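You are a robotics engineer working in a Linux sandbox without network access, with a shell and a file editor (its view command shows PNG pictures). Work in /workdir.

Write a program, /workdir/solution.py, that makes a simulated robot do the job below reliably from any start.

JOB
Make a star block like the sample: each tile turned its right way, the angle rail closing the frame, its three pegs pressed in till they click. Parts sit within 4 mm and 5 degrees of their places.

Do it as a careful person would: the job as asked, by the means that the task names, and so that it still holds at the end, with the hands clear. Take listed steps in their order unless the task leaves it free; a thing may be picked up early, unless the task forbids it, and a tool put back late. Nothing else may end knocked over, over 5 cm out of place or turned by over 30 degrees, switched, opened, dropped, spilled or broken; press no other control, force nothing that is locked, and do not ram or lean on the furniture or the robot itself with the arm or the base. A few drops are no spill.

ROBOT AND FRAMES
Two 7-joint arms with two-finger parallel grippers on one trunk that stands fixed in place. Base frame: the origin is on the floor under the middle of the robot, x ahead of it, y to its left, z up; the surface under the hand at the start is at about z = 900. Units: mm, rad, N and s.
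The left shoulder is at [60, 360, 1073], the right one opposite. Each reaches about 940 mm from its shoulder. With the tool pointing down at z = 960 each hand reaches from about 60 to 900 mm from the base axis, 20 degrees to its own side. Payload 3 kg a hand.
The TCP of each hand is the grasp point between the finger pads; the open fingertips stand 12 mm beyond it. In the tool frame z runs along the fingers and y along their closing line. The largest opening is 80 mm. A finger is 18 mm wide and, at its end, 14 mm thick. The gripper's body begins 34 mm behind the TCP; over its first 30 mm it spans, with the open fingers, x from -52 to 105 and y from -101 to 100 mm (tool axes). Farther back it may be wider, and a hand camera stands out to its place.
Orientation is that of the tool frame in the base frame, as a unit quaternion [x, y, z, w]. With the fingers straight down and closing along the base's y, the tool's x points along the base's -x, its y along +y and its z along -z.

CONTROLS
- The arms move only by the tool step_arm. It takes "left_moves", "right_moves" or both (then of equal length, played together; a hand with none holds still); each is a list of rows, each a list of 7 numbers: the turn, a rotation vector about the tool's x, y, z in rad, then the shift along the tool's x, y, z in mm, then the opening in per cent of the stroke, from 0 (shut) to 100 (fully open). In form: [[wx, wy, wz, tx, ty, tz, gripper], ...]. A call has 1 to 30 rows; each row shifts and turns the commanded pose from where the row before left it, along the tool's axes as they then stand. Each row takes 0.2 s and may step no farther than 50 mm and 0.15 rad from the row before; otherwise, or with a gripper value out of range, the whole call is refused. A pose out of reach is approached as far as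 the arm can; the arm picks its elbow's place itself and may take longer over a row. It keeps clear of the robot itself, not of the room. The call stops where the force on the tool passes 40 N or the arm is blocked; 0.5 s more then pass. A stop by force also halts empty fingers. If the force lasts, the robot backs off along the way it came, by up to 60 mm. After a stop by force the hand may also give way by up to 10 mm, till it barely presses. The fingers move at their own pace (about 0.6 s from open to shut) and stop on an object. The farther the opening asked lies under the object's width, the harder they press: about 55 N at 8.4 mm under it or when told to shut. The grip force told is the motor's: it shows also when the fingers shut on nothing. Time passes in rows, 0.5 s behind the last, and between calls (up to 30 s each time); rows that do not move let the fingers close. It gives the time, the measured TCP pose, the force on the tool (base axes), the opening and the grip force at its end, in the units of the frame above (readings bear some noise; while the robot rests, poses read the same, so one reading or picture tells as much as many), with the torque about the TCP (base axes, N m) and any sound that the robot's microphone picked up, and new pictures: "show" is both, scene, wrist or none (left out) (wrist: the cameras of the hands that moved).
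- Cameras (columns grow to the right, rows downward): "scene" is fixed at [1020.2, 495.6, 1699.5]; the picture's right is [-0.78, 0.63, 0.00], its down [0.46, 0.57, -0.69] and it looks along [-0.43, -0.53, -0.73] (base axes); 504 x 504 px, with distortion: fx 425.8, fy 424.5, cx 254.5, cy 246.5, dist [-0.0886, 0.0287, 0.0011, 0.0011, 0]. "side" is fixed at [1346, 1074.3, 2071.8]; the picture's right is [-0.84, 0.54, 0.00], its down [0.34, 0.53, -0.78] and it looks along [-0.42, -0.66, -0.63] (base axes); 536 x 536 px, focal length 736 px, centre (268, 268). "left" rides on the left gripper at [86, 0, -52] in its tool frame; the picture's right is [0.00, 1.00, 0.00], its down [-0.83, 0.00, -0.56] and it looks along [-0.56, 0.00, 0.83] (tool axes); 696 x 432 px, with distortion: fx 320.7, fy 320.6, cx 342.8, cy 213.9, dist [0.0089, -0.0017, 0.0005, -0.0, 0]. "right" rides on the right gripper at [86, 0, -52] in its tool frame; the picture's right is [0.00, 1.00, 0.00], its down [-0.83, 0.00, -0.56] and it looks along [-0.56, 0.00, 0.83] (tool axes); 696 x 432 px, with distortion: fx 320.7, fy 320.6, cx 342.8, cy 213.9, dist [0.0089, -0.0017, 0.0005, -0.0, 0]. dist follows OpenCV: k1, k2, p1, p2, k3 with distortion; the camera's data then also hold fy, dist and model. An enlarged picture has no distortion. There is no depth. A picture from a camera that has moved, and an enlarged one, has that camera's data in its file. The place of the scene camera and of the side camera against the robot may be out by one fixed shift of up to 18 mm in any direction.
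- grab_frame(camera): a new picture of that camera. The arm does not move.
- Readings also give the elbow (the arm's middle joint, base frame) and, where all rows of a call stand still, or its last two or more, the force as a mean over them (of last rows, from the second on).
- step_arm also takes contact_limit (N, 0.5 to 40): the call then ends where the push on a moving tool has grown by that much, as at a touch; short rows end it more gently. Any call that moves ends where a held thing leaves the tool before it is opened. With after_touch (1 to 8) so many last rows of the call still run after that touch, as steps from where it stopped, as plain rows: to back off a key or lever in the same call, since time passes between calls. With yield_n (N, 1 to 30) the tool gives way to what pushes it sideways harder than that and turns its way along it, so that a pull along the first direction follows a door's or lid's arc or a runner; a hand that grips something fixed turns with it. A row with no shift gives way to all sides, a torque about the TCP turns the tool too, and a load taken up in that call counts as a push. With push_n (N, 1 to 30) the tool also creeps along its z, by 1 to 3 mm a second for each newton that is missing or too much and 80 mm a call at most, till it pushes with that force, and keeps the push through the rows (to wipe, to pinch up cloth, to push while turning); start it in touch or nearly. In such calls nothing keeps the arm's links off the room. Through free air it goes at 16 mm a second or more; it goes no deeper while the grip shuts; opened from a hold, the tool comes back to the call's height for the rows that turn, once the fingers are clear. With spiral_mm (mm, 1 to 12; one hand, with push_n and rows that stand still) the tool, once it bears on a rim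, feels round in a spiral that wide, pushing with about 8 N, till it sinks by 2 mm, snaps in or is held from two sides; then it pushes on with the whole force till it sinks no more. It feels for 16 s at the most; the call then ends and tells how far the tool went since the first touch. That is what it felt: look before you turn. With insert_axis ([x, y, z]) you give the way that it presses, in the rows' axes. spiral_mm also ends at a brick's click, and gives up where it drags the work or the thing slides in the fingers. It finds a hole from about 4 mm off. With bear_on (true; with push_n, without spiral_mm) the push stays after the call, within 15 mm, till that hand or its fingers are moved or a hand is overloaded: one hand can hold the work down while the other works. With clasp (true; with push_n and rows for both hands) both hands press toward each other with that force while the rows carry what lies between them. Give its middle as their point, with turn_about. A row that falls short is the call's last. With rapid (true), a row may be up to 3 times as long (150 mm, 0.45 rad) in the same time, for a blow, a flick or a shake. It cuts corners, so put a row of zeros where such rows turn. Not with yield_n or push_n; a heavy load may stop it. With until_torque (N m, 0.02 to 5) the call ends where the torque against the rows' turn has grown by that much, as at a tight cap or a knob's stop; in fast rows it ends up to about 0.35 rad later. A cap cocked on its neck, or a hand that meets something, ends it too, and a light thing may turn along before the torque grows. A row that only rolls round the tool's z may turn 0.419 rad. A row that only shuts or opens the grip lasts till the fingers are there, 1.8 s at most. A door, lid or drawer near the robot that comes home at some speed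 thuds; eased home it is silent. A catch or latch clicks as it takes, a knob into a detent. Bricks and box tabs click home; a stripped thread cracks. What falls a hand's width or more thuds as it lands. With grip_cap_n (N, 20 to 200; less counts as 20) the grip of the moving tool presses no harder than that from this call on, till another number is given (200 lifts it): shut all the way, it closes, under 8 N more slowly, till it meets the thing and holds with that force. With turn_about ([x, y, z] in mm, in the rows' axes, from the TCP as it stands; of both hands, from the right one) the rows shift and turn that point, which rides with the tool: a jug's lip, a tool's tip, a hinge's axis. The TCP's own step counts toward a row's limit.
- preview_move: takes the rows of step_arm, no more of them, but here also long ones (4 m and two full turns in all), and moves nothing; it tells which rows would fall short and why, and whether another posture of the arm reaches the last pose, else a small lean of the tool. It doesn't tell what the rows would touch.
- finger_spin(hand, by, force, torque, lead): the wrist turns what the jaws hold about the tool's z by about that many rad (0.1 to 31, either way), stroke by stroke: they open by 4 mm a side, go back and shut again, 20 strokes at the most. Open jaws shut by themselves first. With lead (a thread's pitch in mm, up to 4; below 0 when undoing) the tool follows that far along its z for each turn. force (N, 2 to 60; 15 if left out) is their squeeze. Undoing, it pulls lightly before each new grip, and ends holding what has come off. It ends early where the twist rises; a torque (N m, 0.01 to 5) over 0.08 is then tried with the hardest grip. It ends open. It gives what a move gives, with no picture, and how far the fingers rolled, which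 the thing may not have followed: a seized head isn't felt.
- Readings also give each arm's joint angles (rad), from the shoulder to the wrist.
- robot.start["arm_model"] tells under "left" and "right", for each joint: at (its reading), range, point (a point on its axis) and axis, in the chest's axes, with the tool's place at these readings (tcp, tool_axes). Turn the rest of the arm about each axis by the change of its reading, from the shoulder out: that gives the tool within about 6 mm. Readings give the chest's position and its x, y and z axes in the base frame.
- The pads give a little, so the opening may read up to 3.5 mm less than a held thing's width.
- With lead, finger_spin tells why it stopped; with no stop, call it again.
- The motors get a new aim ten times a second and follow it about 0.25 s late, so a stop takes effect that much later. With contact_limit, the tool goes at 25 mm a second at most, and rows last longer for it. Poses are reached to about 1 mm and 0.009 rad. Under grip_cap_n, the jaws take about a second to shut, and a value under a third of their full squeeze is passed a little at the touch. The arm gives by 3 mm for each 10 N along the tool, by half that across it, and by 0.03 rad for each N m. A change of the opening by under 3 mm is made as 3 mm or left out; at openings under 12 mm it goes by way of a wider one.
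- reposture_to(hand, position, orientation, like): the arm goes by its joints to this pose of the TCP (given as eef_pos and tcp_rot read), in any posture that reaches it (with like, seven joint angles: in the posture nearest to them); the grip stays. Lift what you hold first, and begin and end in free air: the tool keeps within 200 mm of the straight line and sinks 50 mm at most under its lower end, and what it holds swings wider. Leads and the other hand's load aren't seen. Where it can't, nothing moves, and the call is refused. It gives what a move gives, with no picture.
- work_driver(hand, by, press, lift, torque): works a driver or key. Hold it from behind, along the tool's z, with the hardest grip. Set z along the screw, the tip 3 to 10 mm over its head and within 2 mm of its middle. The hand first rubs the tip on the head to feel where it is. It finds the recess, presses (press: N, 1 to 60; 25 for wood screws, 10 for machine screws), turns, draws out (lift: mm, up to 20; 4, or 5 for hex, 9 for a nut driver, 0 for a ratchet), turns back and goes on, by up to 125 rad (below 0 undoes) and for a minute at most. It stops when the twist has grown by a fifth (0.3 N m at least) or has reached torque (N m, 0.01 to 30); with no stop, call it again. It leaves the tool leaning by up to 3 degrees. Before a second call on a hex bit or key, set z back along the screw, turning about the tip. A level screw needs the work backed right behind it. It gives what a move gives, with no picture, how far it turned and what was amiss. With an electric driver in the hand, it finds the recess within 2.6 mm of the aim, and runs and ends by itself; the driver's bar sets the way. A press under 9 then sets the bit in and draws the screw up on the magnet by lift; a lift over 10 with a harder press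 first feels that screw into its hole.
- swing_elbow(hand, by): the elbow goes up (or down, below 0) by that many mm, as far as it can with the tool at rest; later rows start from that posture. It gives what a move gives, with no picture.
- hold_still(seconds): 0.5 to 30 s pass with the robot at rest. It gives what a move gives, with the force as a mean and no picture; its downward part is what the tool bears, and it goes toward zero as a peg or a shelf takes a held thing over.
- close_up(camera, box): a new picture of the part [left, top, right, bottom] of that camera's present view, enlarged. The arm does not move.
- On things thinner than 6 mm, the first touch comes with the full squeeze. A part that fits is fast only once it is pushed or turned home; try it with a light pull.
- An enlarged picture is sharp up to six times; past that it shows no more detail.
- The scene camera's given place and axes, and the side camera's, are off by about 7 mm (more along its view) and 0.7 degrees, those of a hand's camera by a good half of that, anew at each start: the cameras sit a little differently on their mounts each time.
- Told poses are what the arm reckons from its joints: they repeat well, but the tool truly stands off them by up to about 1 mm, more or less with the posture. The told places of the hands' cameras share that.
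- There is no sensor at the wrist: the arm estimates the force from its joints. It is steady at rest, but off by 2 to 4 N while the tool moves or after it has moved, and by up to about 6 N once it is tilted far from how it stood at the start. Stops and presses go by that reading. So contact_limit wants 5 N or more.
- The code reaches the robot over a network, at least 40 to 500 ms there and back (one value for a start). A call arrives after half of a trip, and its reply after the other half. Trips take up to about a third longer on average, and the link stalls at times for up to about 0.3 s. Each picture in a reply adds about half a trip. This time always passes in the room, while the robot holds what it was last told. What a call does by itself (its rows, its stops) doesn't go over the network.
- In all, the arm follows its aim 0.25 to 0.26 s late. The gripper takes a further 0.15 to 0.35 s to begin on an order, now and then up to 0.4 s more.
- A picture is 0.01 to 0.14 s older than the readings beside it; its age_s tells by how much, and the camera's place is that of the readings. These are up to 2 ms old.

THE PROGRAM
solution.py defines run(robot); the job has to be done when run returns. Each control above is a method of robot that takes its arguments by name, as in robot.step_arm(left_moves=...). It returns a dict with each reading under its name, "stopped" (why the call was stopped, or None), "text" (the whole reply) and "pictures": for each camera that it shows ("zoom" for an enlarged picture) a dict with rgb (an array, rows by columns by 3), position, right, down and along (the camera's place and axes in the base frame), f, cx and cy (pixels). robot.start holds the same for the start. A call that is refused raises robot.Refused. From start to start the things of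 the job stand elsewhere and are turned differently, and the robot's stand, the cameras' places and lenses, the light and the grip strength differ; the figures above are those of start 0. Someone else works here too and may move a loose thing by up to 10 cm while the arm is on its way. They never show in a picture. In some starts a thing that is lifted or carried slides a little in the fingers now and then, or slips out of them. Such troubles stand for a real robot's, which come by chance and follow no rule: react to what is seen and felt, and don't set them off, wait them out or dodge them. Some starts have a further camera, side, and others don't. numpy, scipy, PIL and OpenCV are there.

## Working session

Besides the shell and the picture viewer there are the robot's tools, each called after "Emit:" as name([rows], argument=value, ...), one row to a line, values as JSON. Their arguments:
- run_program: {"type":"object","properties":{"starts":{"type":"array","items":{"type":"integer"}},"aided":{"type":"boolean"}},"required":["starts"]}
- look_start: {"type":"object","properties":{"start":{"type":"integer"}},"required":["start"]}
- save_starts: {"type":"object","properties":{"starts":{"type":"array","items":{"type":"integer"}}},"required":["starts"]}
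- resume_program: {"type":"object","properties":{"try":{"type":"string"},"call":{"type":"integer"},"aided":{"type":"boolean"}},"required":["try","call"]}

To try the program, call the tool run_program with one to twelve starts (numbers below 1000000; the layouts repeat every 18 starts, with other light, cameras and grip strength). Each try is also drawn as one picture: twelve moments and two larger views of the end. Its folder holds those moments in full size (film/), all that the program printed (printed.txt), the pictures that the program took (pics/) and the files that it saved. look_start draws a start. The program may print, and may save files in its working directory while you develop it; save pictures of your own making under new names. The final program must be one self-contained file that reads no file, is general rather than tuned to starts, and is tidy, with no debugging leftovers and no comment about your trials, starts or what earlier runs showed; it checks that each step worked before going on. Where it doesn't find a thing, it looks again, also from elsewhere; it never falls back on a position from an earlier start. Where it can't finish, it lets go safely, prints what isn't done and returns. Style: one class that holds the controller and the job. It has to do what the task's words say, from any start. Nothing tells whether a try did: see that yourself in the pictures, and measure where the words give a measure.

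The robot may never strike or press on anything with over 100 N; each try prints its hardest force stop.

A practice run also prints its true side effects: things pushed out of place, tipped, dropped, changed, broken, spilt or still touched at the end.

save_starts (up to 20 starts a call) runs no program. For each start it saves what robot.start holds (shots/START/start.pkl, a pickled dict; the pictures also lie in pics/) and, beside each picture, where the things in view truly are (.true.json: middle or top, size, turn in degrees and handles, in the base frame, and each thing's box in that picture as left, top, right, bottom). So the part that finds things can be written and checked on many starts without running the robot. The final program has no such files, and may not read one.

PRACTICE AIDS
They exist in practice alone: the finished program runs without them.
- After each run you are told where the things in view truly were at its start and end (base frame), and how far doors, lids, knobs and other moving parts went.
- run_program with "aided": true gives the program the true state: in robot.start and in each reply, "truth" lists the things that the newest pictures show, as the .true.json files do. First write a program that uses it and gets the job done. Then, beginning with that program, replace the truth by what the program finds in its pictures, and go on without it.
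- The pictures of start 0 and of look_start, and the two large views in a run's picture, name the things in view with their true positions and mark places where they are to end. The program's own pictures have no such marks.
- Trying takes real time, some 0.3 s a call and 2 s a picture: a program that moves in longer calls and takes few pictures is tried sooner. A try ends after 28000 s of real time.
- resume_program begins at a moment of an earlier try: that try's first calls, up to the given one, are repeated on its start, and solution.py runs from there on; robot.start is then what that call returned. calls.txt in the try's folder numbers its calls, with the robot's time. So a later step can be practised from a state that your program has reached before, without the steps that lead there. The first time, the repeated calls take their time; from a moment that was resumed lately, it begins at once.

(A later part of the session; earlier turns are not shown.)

View /workdir/dev/m_right0.png

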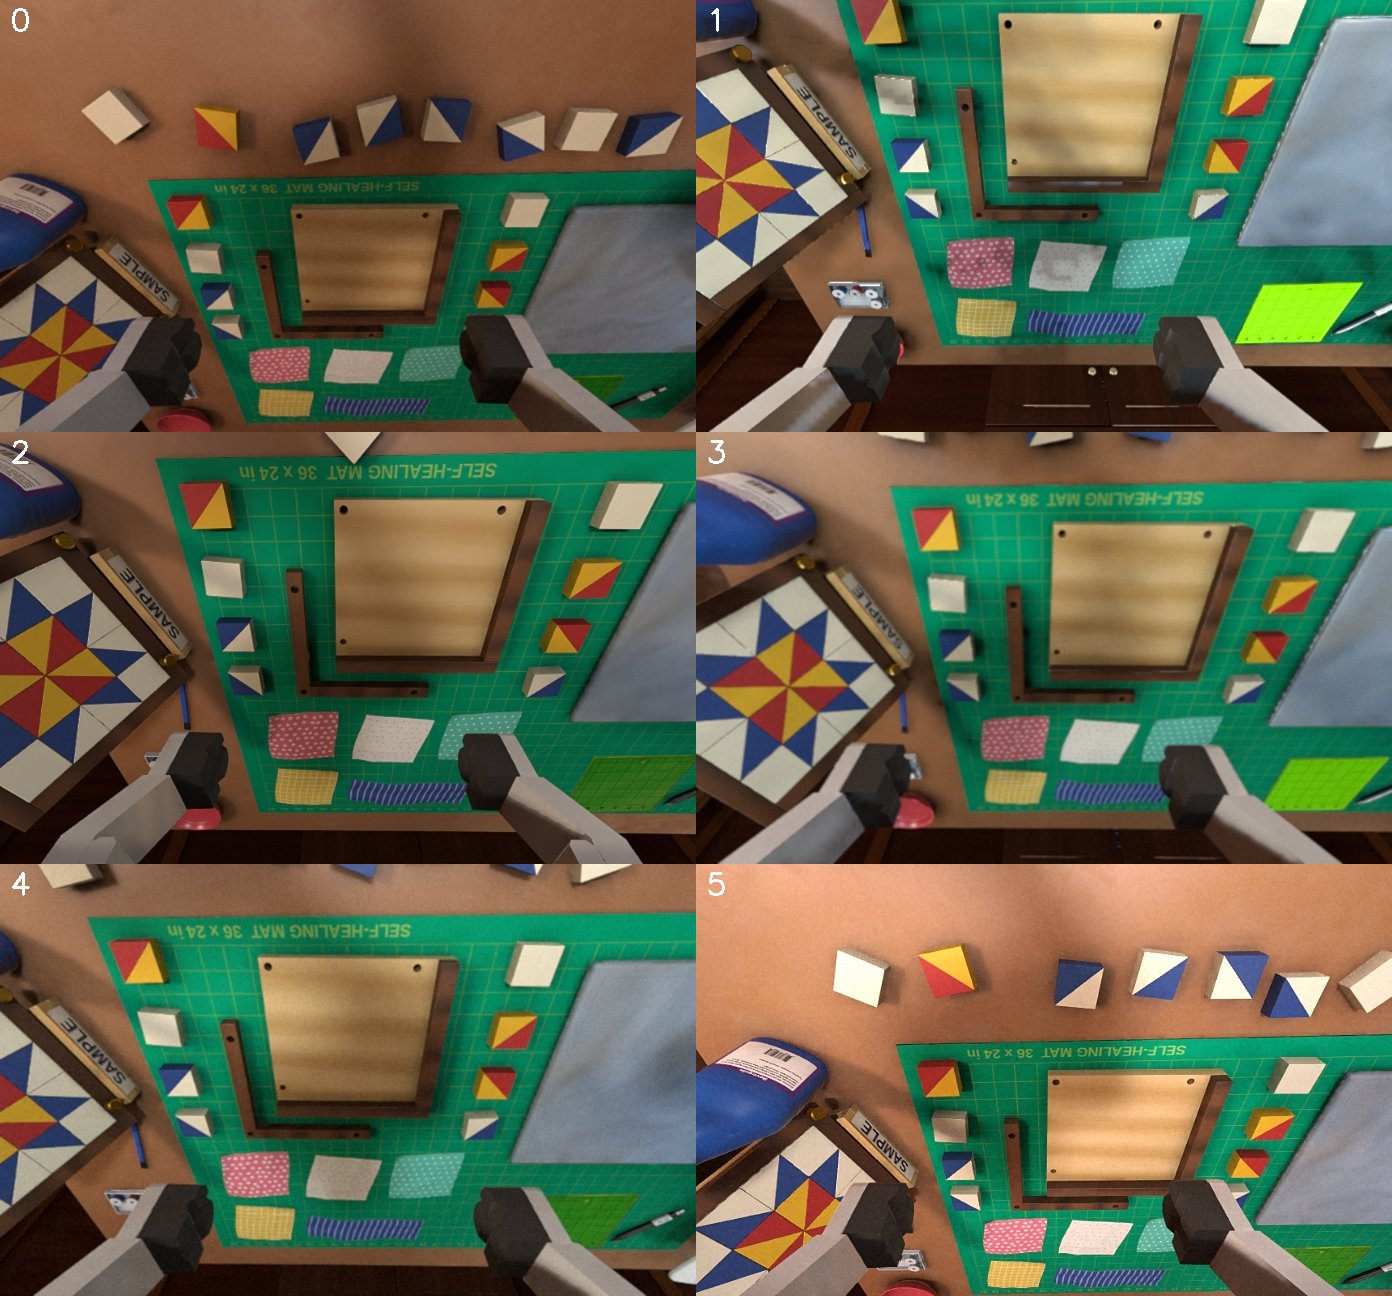

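View /workdir/dev/m_right1.png

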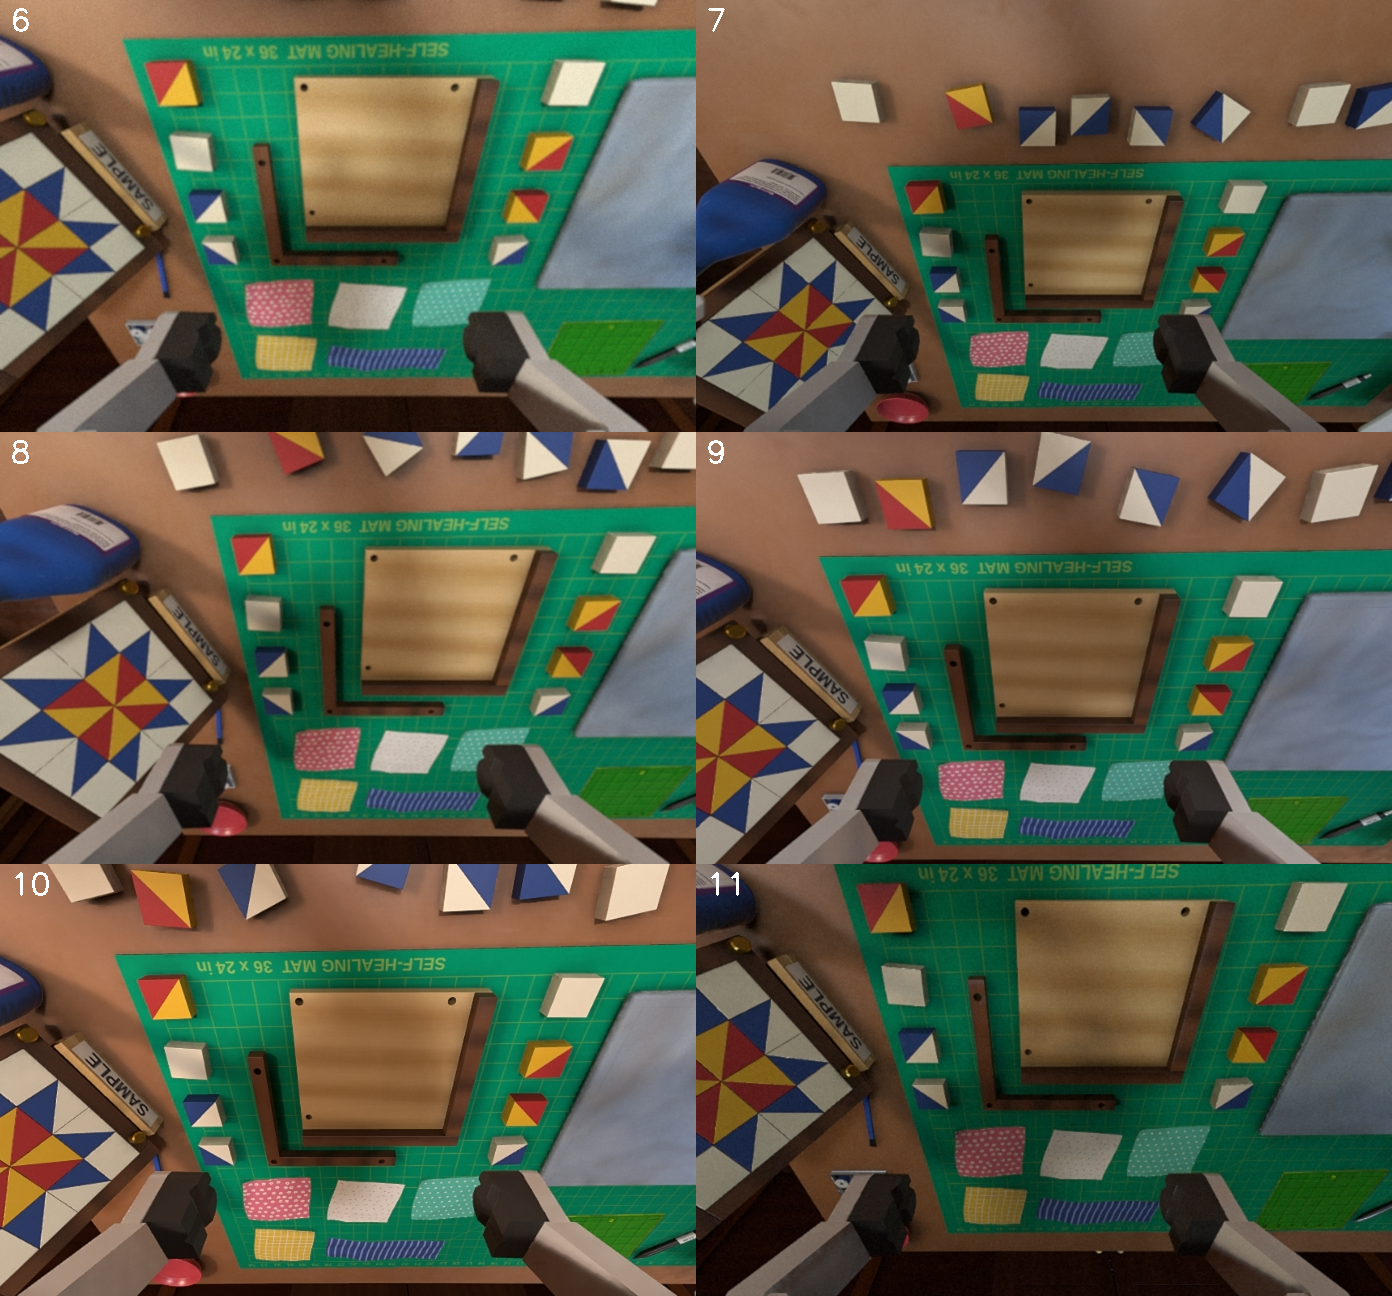

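View /workdir/dev/m_right2.png

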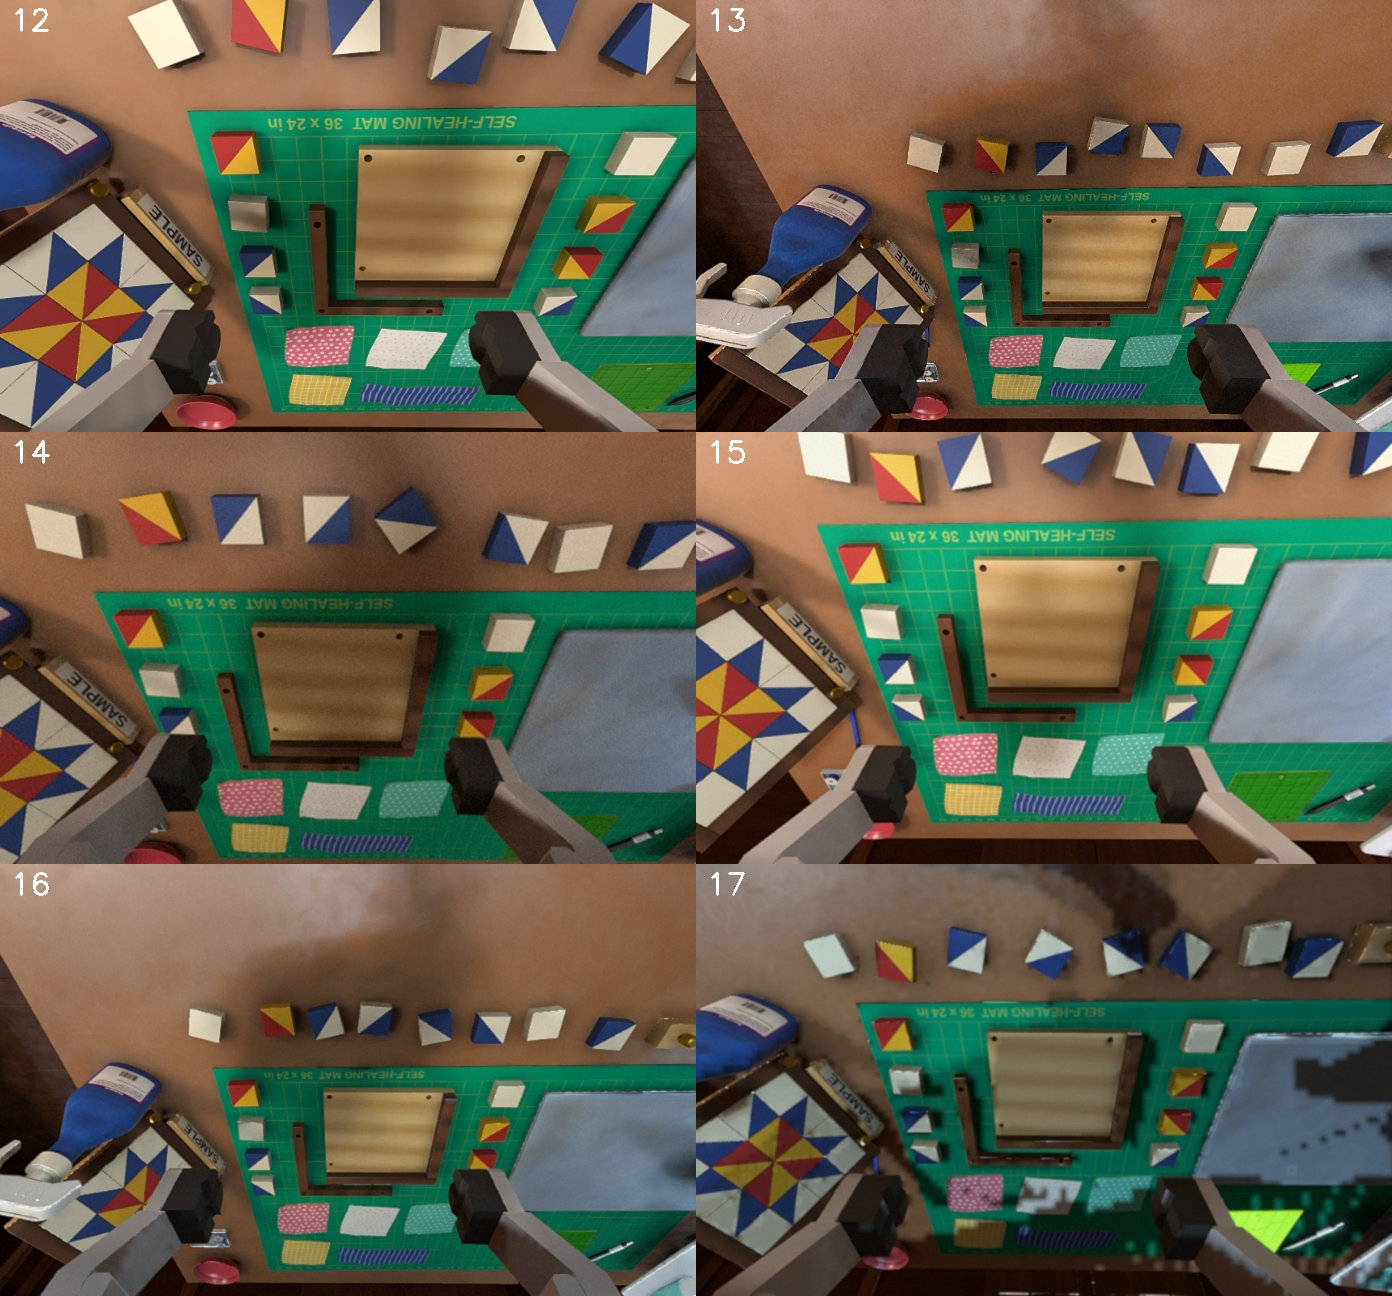

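```bash
cd /workdir; cat > dev/base.py <<'E'
import numpy as np, cv2, pickle, time
from scipy.spatial.transform import Rotation as Rot
def down(yaw=0.0, pitch=0.0):
    return Rot.from_euler('z', yaw, degrees=True).as_matrix() @ np.diag([-1.,1,-1]) @ Rot.from_euler('y', pitch, degrees=True).as_matrix()
class B:
    def __init__(s, robot):
        s.r=robot; s.last=robot.start; s.g={'left':100,'right':100}
    def pose(s,h): return np.array(s.last[h+'_eef_pos'],float), Rot.from_quat(s.last[h+'_tcp_rot']).as_matrix()
    def rows(s,p,R,p1,R1,g,step=40,turn=0.13):
        rv=Rot.from_matrix(R.T@R1).as_rotvec()
        n=int(max(1,np.ceil(np.linalg.norm(p1-p)/step),np.ceil(np.linalg.norm(rv)/turn)))
        out=[]
        for i in range(n):
            Ri=R@Rot.from_rotvec(rv*i/n).as_matrix()
            out.append([*map(float,rv/n),*map(float,Ri.T@(p1-p)/n),g])
        return out
    def go(s,h,p1,R1=None,g=None,step=40,**kw):
        p,R=s.pose(h); p1=np.array(p1,float)
        if R1 is None: R1=R
        if g is not None: s.g[h]=g
        rows=s.rows(p,R,p1,R1,s.g[h],step)
        for i in range(0,len(rows),30):
            s.last=s.r.step_arm(**{h+'_moves':rows[i:i+30]},**kw)
        p,R=s.pose(h)
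        print(h,'to',p1.round(1),'err',(p-p1).round(1),np.degrees(Rot.from_matrix(R@R1.T).as_rotvec()).round(2),'F',s.last[h+'_ft_force'],'w',s.last[h+'_width'],s.last[h+'_grip_force'],'t',s.last['time_s'],s.last['stopped'])
        return s.last
E
cat dev/base.py > solution.py; cat >> solution.py <<'E'
def run(robot):
    b=B(robot)
    print({k:v for k,v in robot.start.items() if k=='truth'})
    t=time.time()
    b.go('right',[665,-150,1100],down(0)); r=robot.grab_frame(camera='right'); print(r.keys()); print(r['text'])
    b.go('right',[665,-150,1100],down(0))
    b.go('right',[600,-150,1100],down(0,30)); r=robot.grab_frame(camera='right')
    r=robot.close_up(camera='right',box=[174,50,522,380]); print(r['text']); print({k:(v if k!='rgb' else v.shape) for k,v in r['pictures']['zoom'].items()})
    b.go('right',[665,-200,1100],down(-60)); r=robot.grab_frame(camera='right')
    b.go('right',[665,-250,1080],down(-60,-20)); r=robot.grab_frame(camera='right')
    b.go('right',[665,-200,1100],down(0))
    b.go('right',[560,-215,970],down(0)); r=robot.grab_frame(camera='right')
    b.go('right',[560,-215,970],down(0),g=0); r=robot.grab_frame(camera='right')
    b.go('right',[560,-215,1100],down(0),g=100)
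    b.go('left',[450,300,1000],down(0)); r=robot.grab_frame(camera='left')
    b.go('left',[390,300,960],down(0,-15)); r=robot.grab_frame(camera='left')
    r=robot.close_up(camera='left',box=[174,108,522,324])
    print(time.time()-t)
E
```

```text
(no output)
```

Emit:
run_program(starts=[2], aided=true)

```text
start 2: the program ran to its end; ended at 24 s after 21 calls; force stops 0; side effects: none; picture: runs/003_start2/film.png
truly, at the start (base frame, mm): tile board middle [665.0, -125.0, 917.0], turned -90.0 degrees; plain tile middle [474.0, -362.0, 908.0], turned -103.0 degrees; triangle tile middle [479.0, -76.0, 908.0], turned 82.0 degrees; triangle tile middle [794.0, 55.0, 911.0], turned 4.0 degrees; plain tile middle [473.0, 86.0, 908.0], turned -177.0 degrees; triangle tile middle [794.0, -346.0, 911.0], turned -90.0 degrees; triangle tile middle [646.0, 55.0, 911.0], turned 2.0 degrees; triangle tile middle [720.0, 55.0, 911.0], turned 91.0 degrees; triangle tile middle [475.0, 16.0, 908.0], turned -85.0 degrees; triangle tile middle [482.0, -138.0, 908.0], turned -7.0 degrees; triangle tile middle [572.0, -346.0, 911.0], turned -178.0 degrees; triangle tile middle [468.0, -283.0, 908.0], turned -92.0 degrees; triangle tile middle [465.0, 179.0, 908.0], turned -172.0 degrees; plain tile middle [646.0, -346.0, 911.0], turned 175.0 degrees; triangle tile middle [509.0, -207.0, 910.0], turned 137.0 degrees; triangle tile middle [720.0, -346.0, 911.0], turned -180.0 degrees
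truly, at the end (base frame, mm): tile board middle [665.0, -125.0, 917.0], turned -90.0 degrees; plain tile middle [474.0, -362.0, 908.0], turned -103.0 degrees; triangle tile middle [479.0, -76.0, 908.0], turned 82.0 degrees; triangle tile middle [794.0, 55.0, 911.0], turned 4.0 degrees; plain tile middle [473.0, 86.0, 908.0], turned -177.0 degrees; triangle tile middle [794.0, -346.0, 911.0], turned -90.0 degrees; triangle tile middle [646.0, 55.0, 911.0], turned 2.0 degrees; triangle tile middle [720.0, 55.0, 911.0], turned 91.0 degrees; triangle tile middle [475.0, 16.0, 908.0], turned -85.0 degrees; triangle tile middle [482.0, -138.0, 908.0], turned -7.0 degrees; triangle tile middle [572.0, -346.0, 911.0], turned -178.0 degrees; triangle tile middle [468.0, -283.0, 908.0], turned -92.0 degrees; triangle tile middle [465.0, 179.0, 908.0], turned -172.0 degrees; plain tile middle [646.0, -346.0, 911.0], turned 175.0 degrees; triangle tile middle [509.0, -207.0, 910.0], turned 137.0 degrees; triangle tile middle [720.0, -346.0, 911.0], turned -180.0 degrees
t_top_z': [900.0, 916.0]}, {'name': 'triangle tile', 'centre': [572.0, -346.0, 911.0], 'size': [40.0, 40.0, 16.0], 'yaw': -178.0, 'tilt': 0, 'foot_top_z': [903.0, 919.0]}, {'name': 'triangle tile', 'centre': [468.0, -283.0, 908.0], 'size': [40.0, 40.0, 16.0], 'yaw': -92.0, 'tilt': 0, 'foot_top_z': [900.0, 916.0]}, {'name': 'triangle tile', 'centre': [465.0, 179.0, 908.0], 'size': [40.0, 40.0, 16.0], 'yaw': -172.0, 'tilt': 0, 'foot_top_z': [900.0, 916.0]}, {'name': 'plain tile', 'centre': [646.0, -346.0, 911.0], 'size': [40.0, 40.0, 16.0], 'yaw': 175.0, 'tilt': 0, 'foot_top_z': [903.0, 919.0]}, {'name': 'triangle tile', 'centre': [509.0, -207.0, 910.0], 'size': [40.0, 40.0, 16.0], 'yaw': 137.0, 'tilt': 4, 'foot_top_z':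 [900.0, 919.0]}, {'name': 'triangle tile', 'centre': [720.0, -346.0, 911.0], 'size': [40.0, 40.0, 16.0], 'yaw': -180.0, 'tilt': 0, 'foot_top_z': [903.0, 919.0]}]}
right to [ 665. -150. 1100.] err [-0.6  0.3  0.5] [-0.11  0.    0.  ] F [-1.0, -0.6, 1.2] w 80.1 0.1 t 1.5 None
dict_keys(['stopped', 'text', 'taken', 'truth', 'pictures'])
taken
right to [ 665. -150. 1100.] err [ 0.4 -0.1 -0.1] [0. 0. 0.] F [-0.2, -0.9, 0.9] w 80.1 0.0 t 2.9 None
right to [ 600. -150. 1100.] err [-0.2 -0.7  0.2] [ 0.36 -0.2   0.02] F [1.3, -0.3, 0.1] w 80.1 0.1 t 4.7 None
1.32 times; it has an f, cx and cy of its own
{'position': array([ 550.8, -150.7, 1187.6]), 'right': array([4.0e-04, 1.0e+00, 3.8e-03]), 'down': array([ 9.971e-01, -7.000e-04,  7.590e-02]), 'along': array([ 0.0759,  0.0038, -0.9971]), 'f': 422.6, 'cx': 341.1, 'cy': 215.7, 'age_s': 0.042, 'rgb': (434, 696, 3)}
right to [ 665. -200. 1100.] err [ 0.1  0.9 -0.1] [-0.1   0.06 -0.26] F [-0.3, 1.1, 1.5] w 80.1 0.1 t 8.0 None
right to [ 665. -250. 1080.] err [ 0.4 -0.8 -0.3] [0.06 0.15 0.03] F [-0.8, 0.0, 1.9] w 80.1 0.1 t 9.8 None
right to [ 665. -200. 1100.] err [0.  0.3 0.6] [-0.11  0.    0.34] F [-0.4, -2.0, 0.5] w 80.1 0.0 t 12.8 None
right to [ 560. -215.  970.] err [-0.5  0.3 -0.3] [-0.11  0.    0.11] F [0.9, -1.1, 2.0] w 80.1 0.1 t 14.6 None
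right to [ 560. -215.  970.] err [ 0.6  0.2 -0.5] [-0.23  0.11 -0.34] F [-0.2, -0.1, 2.1] w 0.0 31.3 t 16.4 None
right to [ 560. -215. 1100.] err [-0.9 -1.   0.6] [ 0.34 -0.34  0.23] F [0.8, 0.6, -0.5] w 79.8 0.1 t 18.4 None
left to [ 450.  300. 1000.] err [-0.5  0.4  0.3] [ 0.   -0.11 -0.11] F [-0.4, 0.8, -0.2] w 80.1 0.1 t 20.6 None
left to [390. 300. 960.] err [ 0.1 -0.8  0.6] [ 0.24  0.07 -0.08] F [-0.5, 0.1, 0.9] w 80.1 0.0 t 22.7 None
17.016926765441895
```

```bash
cd /workdir; ls runs/003_start2 runs/003_start2/pics; cat runs/003_start2/calls.txt | cut -c1-200; python3 - <<'E'
import cv2,glob,numpy as np
fs=sorted(f for f in glob.glob('runs/003_start2/pics/*.png') if not f.split('/')[-1].startswith('000'))
ims=[cv2.resize(cv2.imread(f),(696,432)) for f in fs]
print(fs)
while len(ims)%2: ims.append(ims[0]*0)
cv2.imwrite('dev/a.png',np.vstack([np.hstack(ims[i:i+2]) for i in range(0,6,2)]))
cv2.imwrite('dev/b.png',np.vstack([np.hstack(ims[i:i+2]) for i in range(6,len(ims),2)]))
E
```

```text
runs/003_start2:
calls.txt
film
film.png
pics
printed.txt
solution.py

runs/003_start2/pics:
000_left.json
000_left.png
000_right.json
000_right.png
000_scene.json
000_scene.png
000_side.json
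000_side.png
002_right.json
002_right.png
005_right.json
005_right.png
006_zoom.json
006_zoom.png
009_right.json
009_right.png
011_right.json
011_right.png
015_right.json
015_right.png
017_right.json
017_right.png
021_left.json
021_left.png
023_left.json
023_left.png
024_zoom.json
024_zoom.png
1 1.5 s step_arm
2 1.8 s grab_frame
3 2.9 s step_arm
4 4.7 s step_arm
5 4.9 s grab_frame
6 5.3 s close_up
7 8.0 s step_arm
8 8.2 s grab_frame
9 9.8 s step_arm
10 10.1 s grab_frame
11 12.8 s step_arm
12 14.6 s step_arm
13 14.8 s grab_frame
14 16.4 s step_arm
15 16.7 s grab_frame
16 18.4 s step_arm
17 20.6 s step_arm
18 20.9 s grab_frame
19 22.7 s step_arm
20 22.9 s grab_frame
21 23.4 s close_up
['runs/003_start2/pics/002_right.png', 'runs/003_start2/pics/005_right.png', 'runs/003_start2/pics/006_zoom.png', 'runs/003_start2/pics/009_right.png', 'runs/003_start2/pics/011_right.png', 'runs/003_start2/pics/015_right.png', 'runs/003_start2/pics/017_right.png', 'runs/003_start2/pics/021_left.png', 'runs/003_start2/pics/023_left.png', 'runs/003_start2/pics/024_zoom.png']
```

View /workdir/dev/a.png

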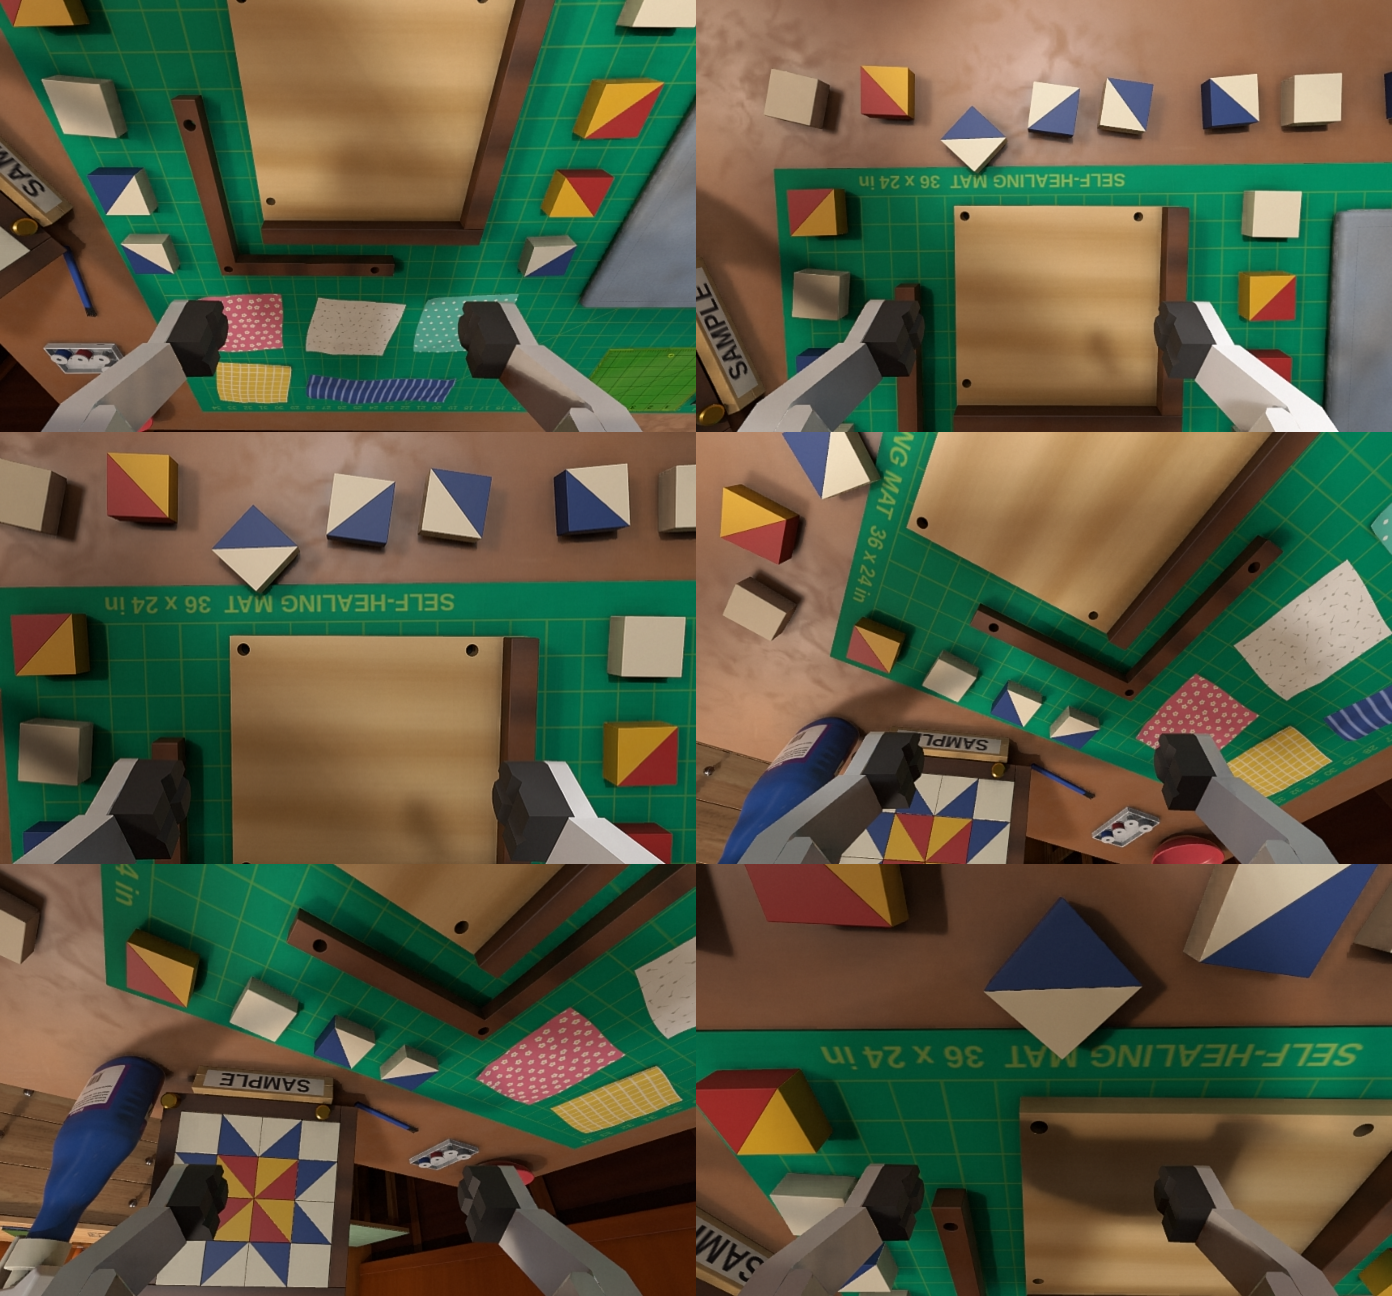

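View /workdir/dev/b.png

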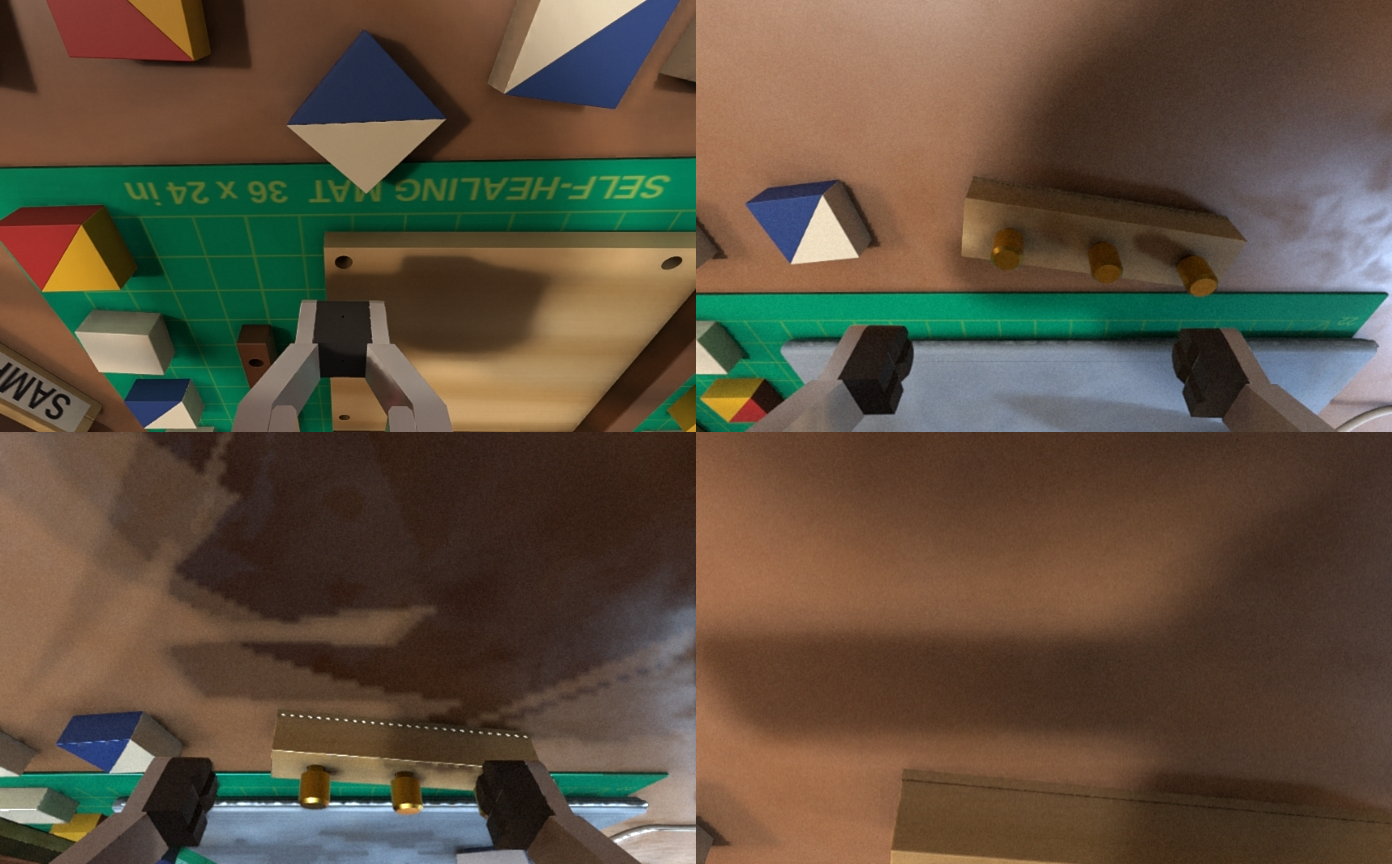

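```bash
cd /workdir; cat dev/base.py > solution.py; cat >> solution.py <<'E'
def run(robot):
    b=B(robot)
    def probe(h,x,y,z0,z1,R=down(0),name=''):
        b.go(h,[x,y,z0],R,g=0)
        r=b.go(h,[x,y,z1],R,step=2,contact_limit=6)
        print('PROBE',name,r[h+'_eef_pos'],r[h+'_ft_force'],r['stopped'])
        b.go(h,[x,y,z0+10],R)
    b.go('right',[665,-125,1000],down(0),g=0)
    probe('right',665,-125,945,915,name='floor')
    print(b.last['text'])
    probe('right',665,-35,960,925,name='fixed rail')
    b.go('right',[680,-262,965],down(0))
    probe('right',680,-262,950,915,name='loose rail')
    b.go('right',[600,-280,965],down(0))
    probe('right',600,-280,935,905,name='mat')
    b.go('right',[380,-280,1000],down(0))
    probe('right',380,-280,930,900,name='table')
    for pitch in (-10,-20,-30):
        b.go('right',[400,-280,1000],down(0,pitch))
        probe('right',400,-280,950 if pitch>-25 else 970,900,down(0,pitch),name='lean%d'%pitch)
    b.go('right',[330,-280,1000],down(0,0))
    for pitch in (20,30,40,50):
        b.go('right',[300,-280,1000],down(0,pitch))
        probe('right',300,-280,945,900,down(0,pitch),name='lean%d'%pitch)
    b.go('right',[400,-200,1050],down(0,0),g=100)
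    # top views
    for x,y in ((660,-125),(760,-200),(700,-260)):
        b.go('right',[x+60,y,1090],down(0,34)); robot.close_up(camera='right',box=[174,60,522,276])
    # push board
    b.go('right',[700,-125,1000],down(0),g=0)
    b.go('right',[725,-125,932],down(0),g=0)
    r=b.go('right',[745,-125,932],down(0),step=1,contact_limit=15)
    b.go('right',[715,-125,932],down(0),g=0)
    b.go('right',[500,-200,1100],down(0),g=100)
    # peg views
    b.go('left',[530,320,1010],down(0,34)); robot.close_up(camera='left',box=[174,60,522,276])
    b.go('left',[470,320,1010],down(0,0)); robot.close_up(camera='left',box=[174,60,522,276])
    # right hand seen from left
    b.go('left',[470,320,1200],down(0,0))
    b.go('left',[500,150,1100],down(-90,-56)); robot.grab_frame(camera='left')
E
```

```text
(no output)
```

Emit:
run_program(starts=[2])

```text
start 2: the program ran to its end; ended at 127 s after 68 calls; force stops 1, the hardest at 40 N; side effects: none; picture: runs/004_start2/film.png
truly, at the start (base frame, mm): tile board middle [665.0, -125.0, 917.0], turned -90.0 degrees; plain tile middle [474.0, -362.0, 908.0], turned -103.0 degrees; triangle tile middle [479.0, -76.0, 908.0], turned 82.0 degrees; triangle tile middle [794.0, 55.0, 911.0], turned 4.0 degrees; plain tile middle [473.0, 86.0, 908.0], turned -177.0 degrees; triangle tile middle [794.0, -346.0, 911.0], turned -90.0 degrees; triangle tile middle [646.0, 55.0, 911.0], turned 2.0 degrees; triangle tile middle [720.0, 55.0, 911.0], turned 91.0 degrees; triangle tile middle [475.0, 16.0, 908.0], turned -85.0 degrees; triangle tile middle [482.0, -138.0, 908.0], turned -7.0 degrees; triangle tile middle [572.0, -346.0, 911.0], turned -178.0 degrees; triangle tile middle [468.0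, -283.0, 908.0], turned -92.0 degrees; triangle tile middle [465.0, 179.0, 908.0], turned -172.0 degrees; plain tile middle [646.0, -346.0, 911.0], turned 175.0 degrees; triangle tile middle [509.0, -207.0, 910.0], turned 137.0 degrees; triangle tile middle [720.0, -346.0, 911.0], turned -180.0 degrees
truly, at the end (base frame, mm): tile board middle [673.0, -125.0, 917.0], turned -90.0 degrees; plain tile middle [474.0, -362.0, 908.0], turned -103.0 degrees; triangle tile middle [479.0, -76.0, 908.0], turned 82.0 degrees; triangle tile middle [794.0, 55.0, 911.0], turned 4.0 degrees; plain tile middle [473.0, 86.0, 908.0], turned -177.0 degrees; triangle tile middle [794.0, -346.0, 911.0], turned -90.0 degrees; triangle tile middle [646.0, 55.0, 911.0], turned 2.0 degrees; triangle tile middle [720.0, 55.0, 911.0], turned 91.0 degrees; triangle tile middle [475.0, 16.0, 908.0], turned -85.0 degrees; triangle tile middle [482.0, -138.0, 908.0], turned -7.0 degrees; triangle tile middle [572.0, -346.0, 911.0], turned -178.0 degrees; triangle tile middle [468.0, -283.0, 908.0], turned -92.0 degrees; triangle tile middle [465.0, 179.0, 908.0], turned -172.0 degrees; plain tile middle [646.0, -346.0, 911.0], turned 175.0 degrees; triangle tile middle [509.0, -207.0, 910.0], turned 137.0 degrees; triangle tile middle [720.0, -346.0, 911.0], turned -180.0 degrees
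ool changed by as much as was asked; the commanded pose now lies on the row's line, as far along as the tool got
right to [ 300. -280.  955.] err [0.1 0.5 0.8] [-0.25 -0.23 -0.03] F [1.1, -0.7, 0.4] w 0.0 0.1 t 88.1 None
right to [ 300. -280. 1000.] err [ 0.3 -0.4  0. ] [ 0.15 -0.2   0.06] F [0.7, -0.4, 0.5] w 0.0 0.0 t 89.3 None
right to [ 300. -280.  945.] err [ 0.1  0.5 -0.6] [0.15 0.31 0.06] F [1.9, 0.2, -0.1] w 0.0 0.1 t 90.6 None
right to [ 300. -280.  900.] err [ 0.1  0.1 14.9] [0.15 0.31 0.06] F [-0.1, 0.6, 3.0] w 0.0 0.1 t 94.8 stopped in row 17 (right hand): the force on the tool changed by as much as was asked; the commanded pose now lies on the row's line, as far along as the tool got
PROBE lean50 [300.1, -279.9, 914.9] [-0.1, 0.6, 3.0] stopped in row 17 (right hand): the force on the tool changed by as much as was asked; the commanded pose now lies on the row's line, as far along as the tool got
right to [ 300. -280.  955.] err [-0.5  0.3  0.5] [-0.21 -0.46  0.1 ] F [1.7, -0.5, -1.1] w 0.0 0.1 t 96.0 None
right to [ 400. -200. 1050.] err [ 1.3 -0.1 -1.2] [-0.34  0.11 -0.11] F [-1.1, -0.9, 2.0] w 80.1 0.0 t 98.2 None
right to [ 720. -125. 1090.] err [-41.  -11.2  -6.6] [ 0.26 -4.34 -0.32] F [0.5, 1.7, 1.7] w 80.1 0.1 t 101.2 None
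right to [ 820. -200. 1090.] err [-138.6   62.8   -6.7] [ 0.15 -4.2  -0.29] F [0.3, 0.7, 0.2] w 80.1 0.1 t 102.6 None
right to [ 760. -260. 1090.] err [-78.4 121.4  -6. ] [ 0.15 -4.2  -0.29] F [-0.7, 1.0, 1.0] w 80.1 0.0 t 104.0 None
right to [ 700. -125. 1000.] err [ 0.1  0.4 -0.4] [0.   0.23 0.23] F [0.0, -1.3, 1.7] w 0.0 42.7 t 106.6 None
right to [ 725. -125.  932.] err [-0.5 -0.8  0.6] [-0.11 -0.23 -0.34] F [-0.9, 0.2, 1.1] w 0.0 42.5 t 107.8 None
right to [ 745. -125.  932.] err [-0.3 -0.2  1. ] [ 0.   -0.23  0.23] F [-3.9, 0.1, 1.0] w 0.0 42.2 t 112.8 None
right to [ 715. -125.  932.] err [ 0.8  0.  -0.6] [0.23 0.23 0.23] F [0.9, 0.1, 1.1] w 0.0 42.1 t 113.9 None
right to [ 500. -200. 1100.] err [0.3 0.5 0.2] [ 0.11 -0.23 -0.23] F [-0.4, -0.1, 0.3] w 79.8 0.0 t 116.3 None
left to [ 530.  320. 1010.] err [-0.1 -0.2  0.4] [-0.22 -0.06  0.07] F [-1.9, 0.6, 0.8] w 80.1 0.1 t 118.3 None
left to [ 470.  320. 1010.] err [ 0.6 -0.3 -0.8] [ 0.11 -0.11  0.  ] F [-0.4, 0.3, -0.1] w 80.1 0.1 t 120.5 None
left to [ 470.  320. 1200.] err [-0.4 -0.1  1.1] [ 0.11 -0.11  0.  ] F [0.1, 1.9, 0.0] w 80.1 0.2 t 122.6 None
left to [ 500.  150. 1100.] err [ 0.6 -0.3  0. ] [-0.1   0.29  0.03] F [2.6, 3.1, -1.5] w 80.1 0.0 t 126.3 None
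```

```bash
cd /workdir; grep -A0 -E "^PROBE" runs/004_start2/printed.txt | cut -c1-170; sed -n 4,28p runs/004_start2/printed.txt | cut -c1-250; ls runs/004_start2/pics; cat > dev/sheet.py <<'E'
import cv2,glob,numpy as np,sys
def sheet(fs,out,cols=2,w=696,h=432):
    ims=[]
    for f in fs:
        im=cv2.imread(f); s=min(w/im.shape[1],h/im.shape[0]); im=cv2.resize(im,None,fx=s,fy=s,interpolation=cv2.INTER_AREA)
        c=np.zeros((h,w,3),np.uint8); c[:im.shape[0],:im.shape[1]]=im[:h,:w]
        cv2.putText(c,f.split('/')[-1][:-4],(4,16),0,0.5,(255,255,255),1); ims.append(c)
    while len(ims)%cols: ims.append(ims[0]*0)
    cv2.imwrite(out,np.vstack([np.hstack(ims[i:i+cols]) for i in range(0,len(ims),cols)]))
if __name__=='__main__':
    cols=int(sys.argv[1]); w=int(sys.argv[2])
    sheet(sys.argv[3:],'dev/a.png',cols,w,w*432//696)
E
python3 dev/sheet.py 2 696 $(ls runs/004_start2/pics/*.png | grep -v 000_)
```

```text
PROBE floor [665.0, -125.6, 929.2] [0.9, -1.8, 2.9] stopped in row 11 (right hand): the force on the tool changed by as much as was asked; the commanded pose now lies on 
--
PROBE fixed rail [665.1, -34.3, 943.3] [0.8, 0.0, 1.9] stopped in row 11 (right hand): the force on the tool changed by as much as was asked; the commanded pose now lies 
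--
PROBE loose rail [679.9, -261.9, 929.2] [0.2, -0.3, 3.1] stopped in row 14 (right hand): the force on the tool changed by as much as was asked; the commanded pose now lie
--
PROBE mat [600.0, -280.0, 915.3] [-1.0, -0.6, 1.9] stopped in row 13 (right hand): the force on the tool changed by as much as was asked; the commanded pose now lies on t
--
PROBE table [379.7, -280.0, 912.3] [-1.0, -1.2, 3.7] stopped in row 12 (right hand): the force on the tool changed by as much as was asked; the commanded pose now lies on
--
PROBE lean-10 [400.7, -279.9, 913.7] [0.2, -0.6, 1.5] stopped in row 20 (right hand): the force on the tool passed its limit at 40 N (the readings are from after the stop
--
PROBE lean-20 [399.2, -279.5, 914.7] [-0.3, -0.7, 2.1] stopped in row 21 (right hand): the force on the tool changed by as much as was asked; the commanded pose now lies 
--
PROBE lean-30 [399.4, -279.1, 915.1] [-1.0, -1.3, 2.4] stopped in row 2 (right hand): the force on the tool changed by as much as was asked; the commanded pose now lies o
--
PROBE lean20 [300.4, -280.4, 914.6] [0.6, 0.1, 0.8] stopped in row 18 (right hand): the force on the tool changed by as much as was asked; the commanded pose now lies on 
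--
PROBE lean30 [300.1, -280.3, 915.1] [0.6, 0.5, 2.0] stopped in row 18 (right hand): the force on the tool changed by as much as was asked; the commanded pose now lies on 
--
PROBE lean40 [300.5, -280.1, 915.0] [0.8, 0.0, 1.7] stopped in row 17 (right hand): the force on the tool changed by as much as was asked; the commanded pose now lies on 
--
PROBE lean50 [300.1, -279.9, 914.9] [-0.1, 0.6, 3.0] stopped in row 17 (right hand): the force on the tool changed by as much as was asked; the commanded pose now lies on
PROBE floor [665.0, -125.6, 929.2] [0.9, -1.8, 2.9] stopped in row 11 (right hand): the force on the tool changed by as much as was asked; the commanded pose now lies on the row's line, as far along as the tool got
right to [ 665. -125.  955.] err [0.2 0.3 0.2] [0.46 0.11 0.46] F [-0.3, -0.2, 0.6] w 0.0 30.9 t 7.0 None
time_s: 7.0
left_eef_pos: [507.1, 304.8, 1248.1]
left_tcp_rot: [0.001, 1.0, 0.0, 0.001]
left_ft_force: [0.6, 1.1, -1.0]
left_ft_torque: [-0.06, 0.06, -0.02]
left_width: 80.1
left_grip_force: 0.1
left_joint angles: [0.023, -0.339, 0.082, 1.976, 0.026, 1.503, 0.098]
left_elbow: [32.0, 354.1, 1398.0]
right_eef_pos: [665.2, -124.7, 955.2]
right_tcp_rot: [-0.004, 1.0, 0.004, -0.001]
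right_ft_force: [-0.3, -0.2, 0.6]
right_ft_torque: [0.09, -0.06, -0.04]
right_width: 0.0
right_grip_force: 30.9
right_joint angles: [0.255, 0.424, 0.129, 1.794, -0.056, 0.925, 0.398]
right_elbow: [256.0, -298.0, 1326.8]
right joints allow a turn about the tool's z of: [1.745, -4.538]
chest position: [0.3, -0.2, 1073.0]
chest axes: [[1.0, 0.0, -0.0002], [0.0, 1.0, 0.0001], [0.0002, -0.0001, 1.0]]
right to [665. -35. 960.] err [-0.4 -1.1 -0.8] [-0.23 -0.34  0.11] F [0.1, -0.5, -0.6] w 0.0 30.8 t 8.4 None
right to [665. -35. 925.] err [ 0.1  0.7 18.3] [ 0.    0.   -0.23] F [0.8, 0.0, 1.9] w 0.0 31.0 t 11.4 stopped in row 11 (right hand): the force on the tool changed by as much as was asked; the commanded pose now lies on the row's line, as far along 
PROBE fixed rail [665.1, -34.3, 943.3] [0.8, 0.0, 1.9] stopped in row 11 (right hand): the force on the tool changed by as much as was asked; the commanded pose now lies on the row's line, as far along as the tool got
000_left.json
000_left.png
000_right.json
000_right.png
000_scene.json
000_scene.png
000_side.json
000_side.png
066_zoom.json
066_zoom.png
068_zoom.json
068_zoom.png
070_zoom.json
070_zoom.png
079_zoom.json
079_zoom.png
082_zoom.json
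082_zoom.png
085_left.json
085_left.png
```

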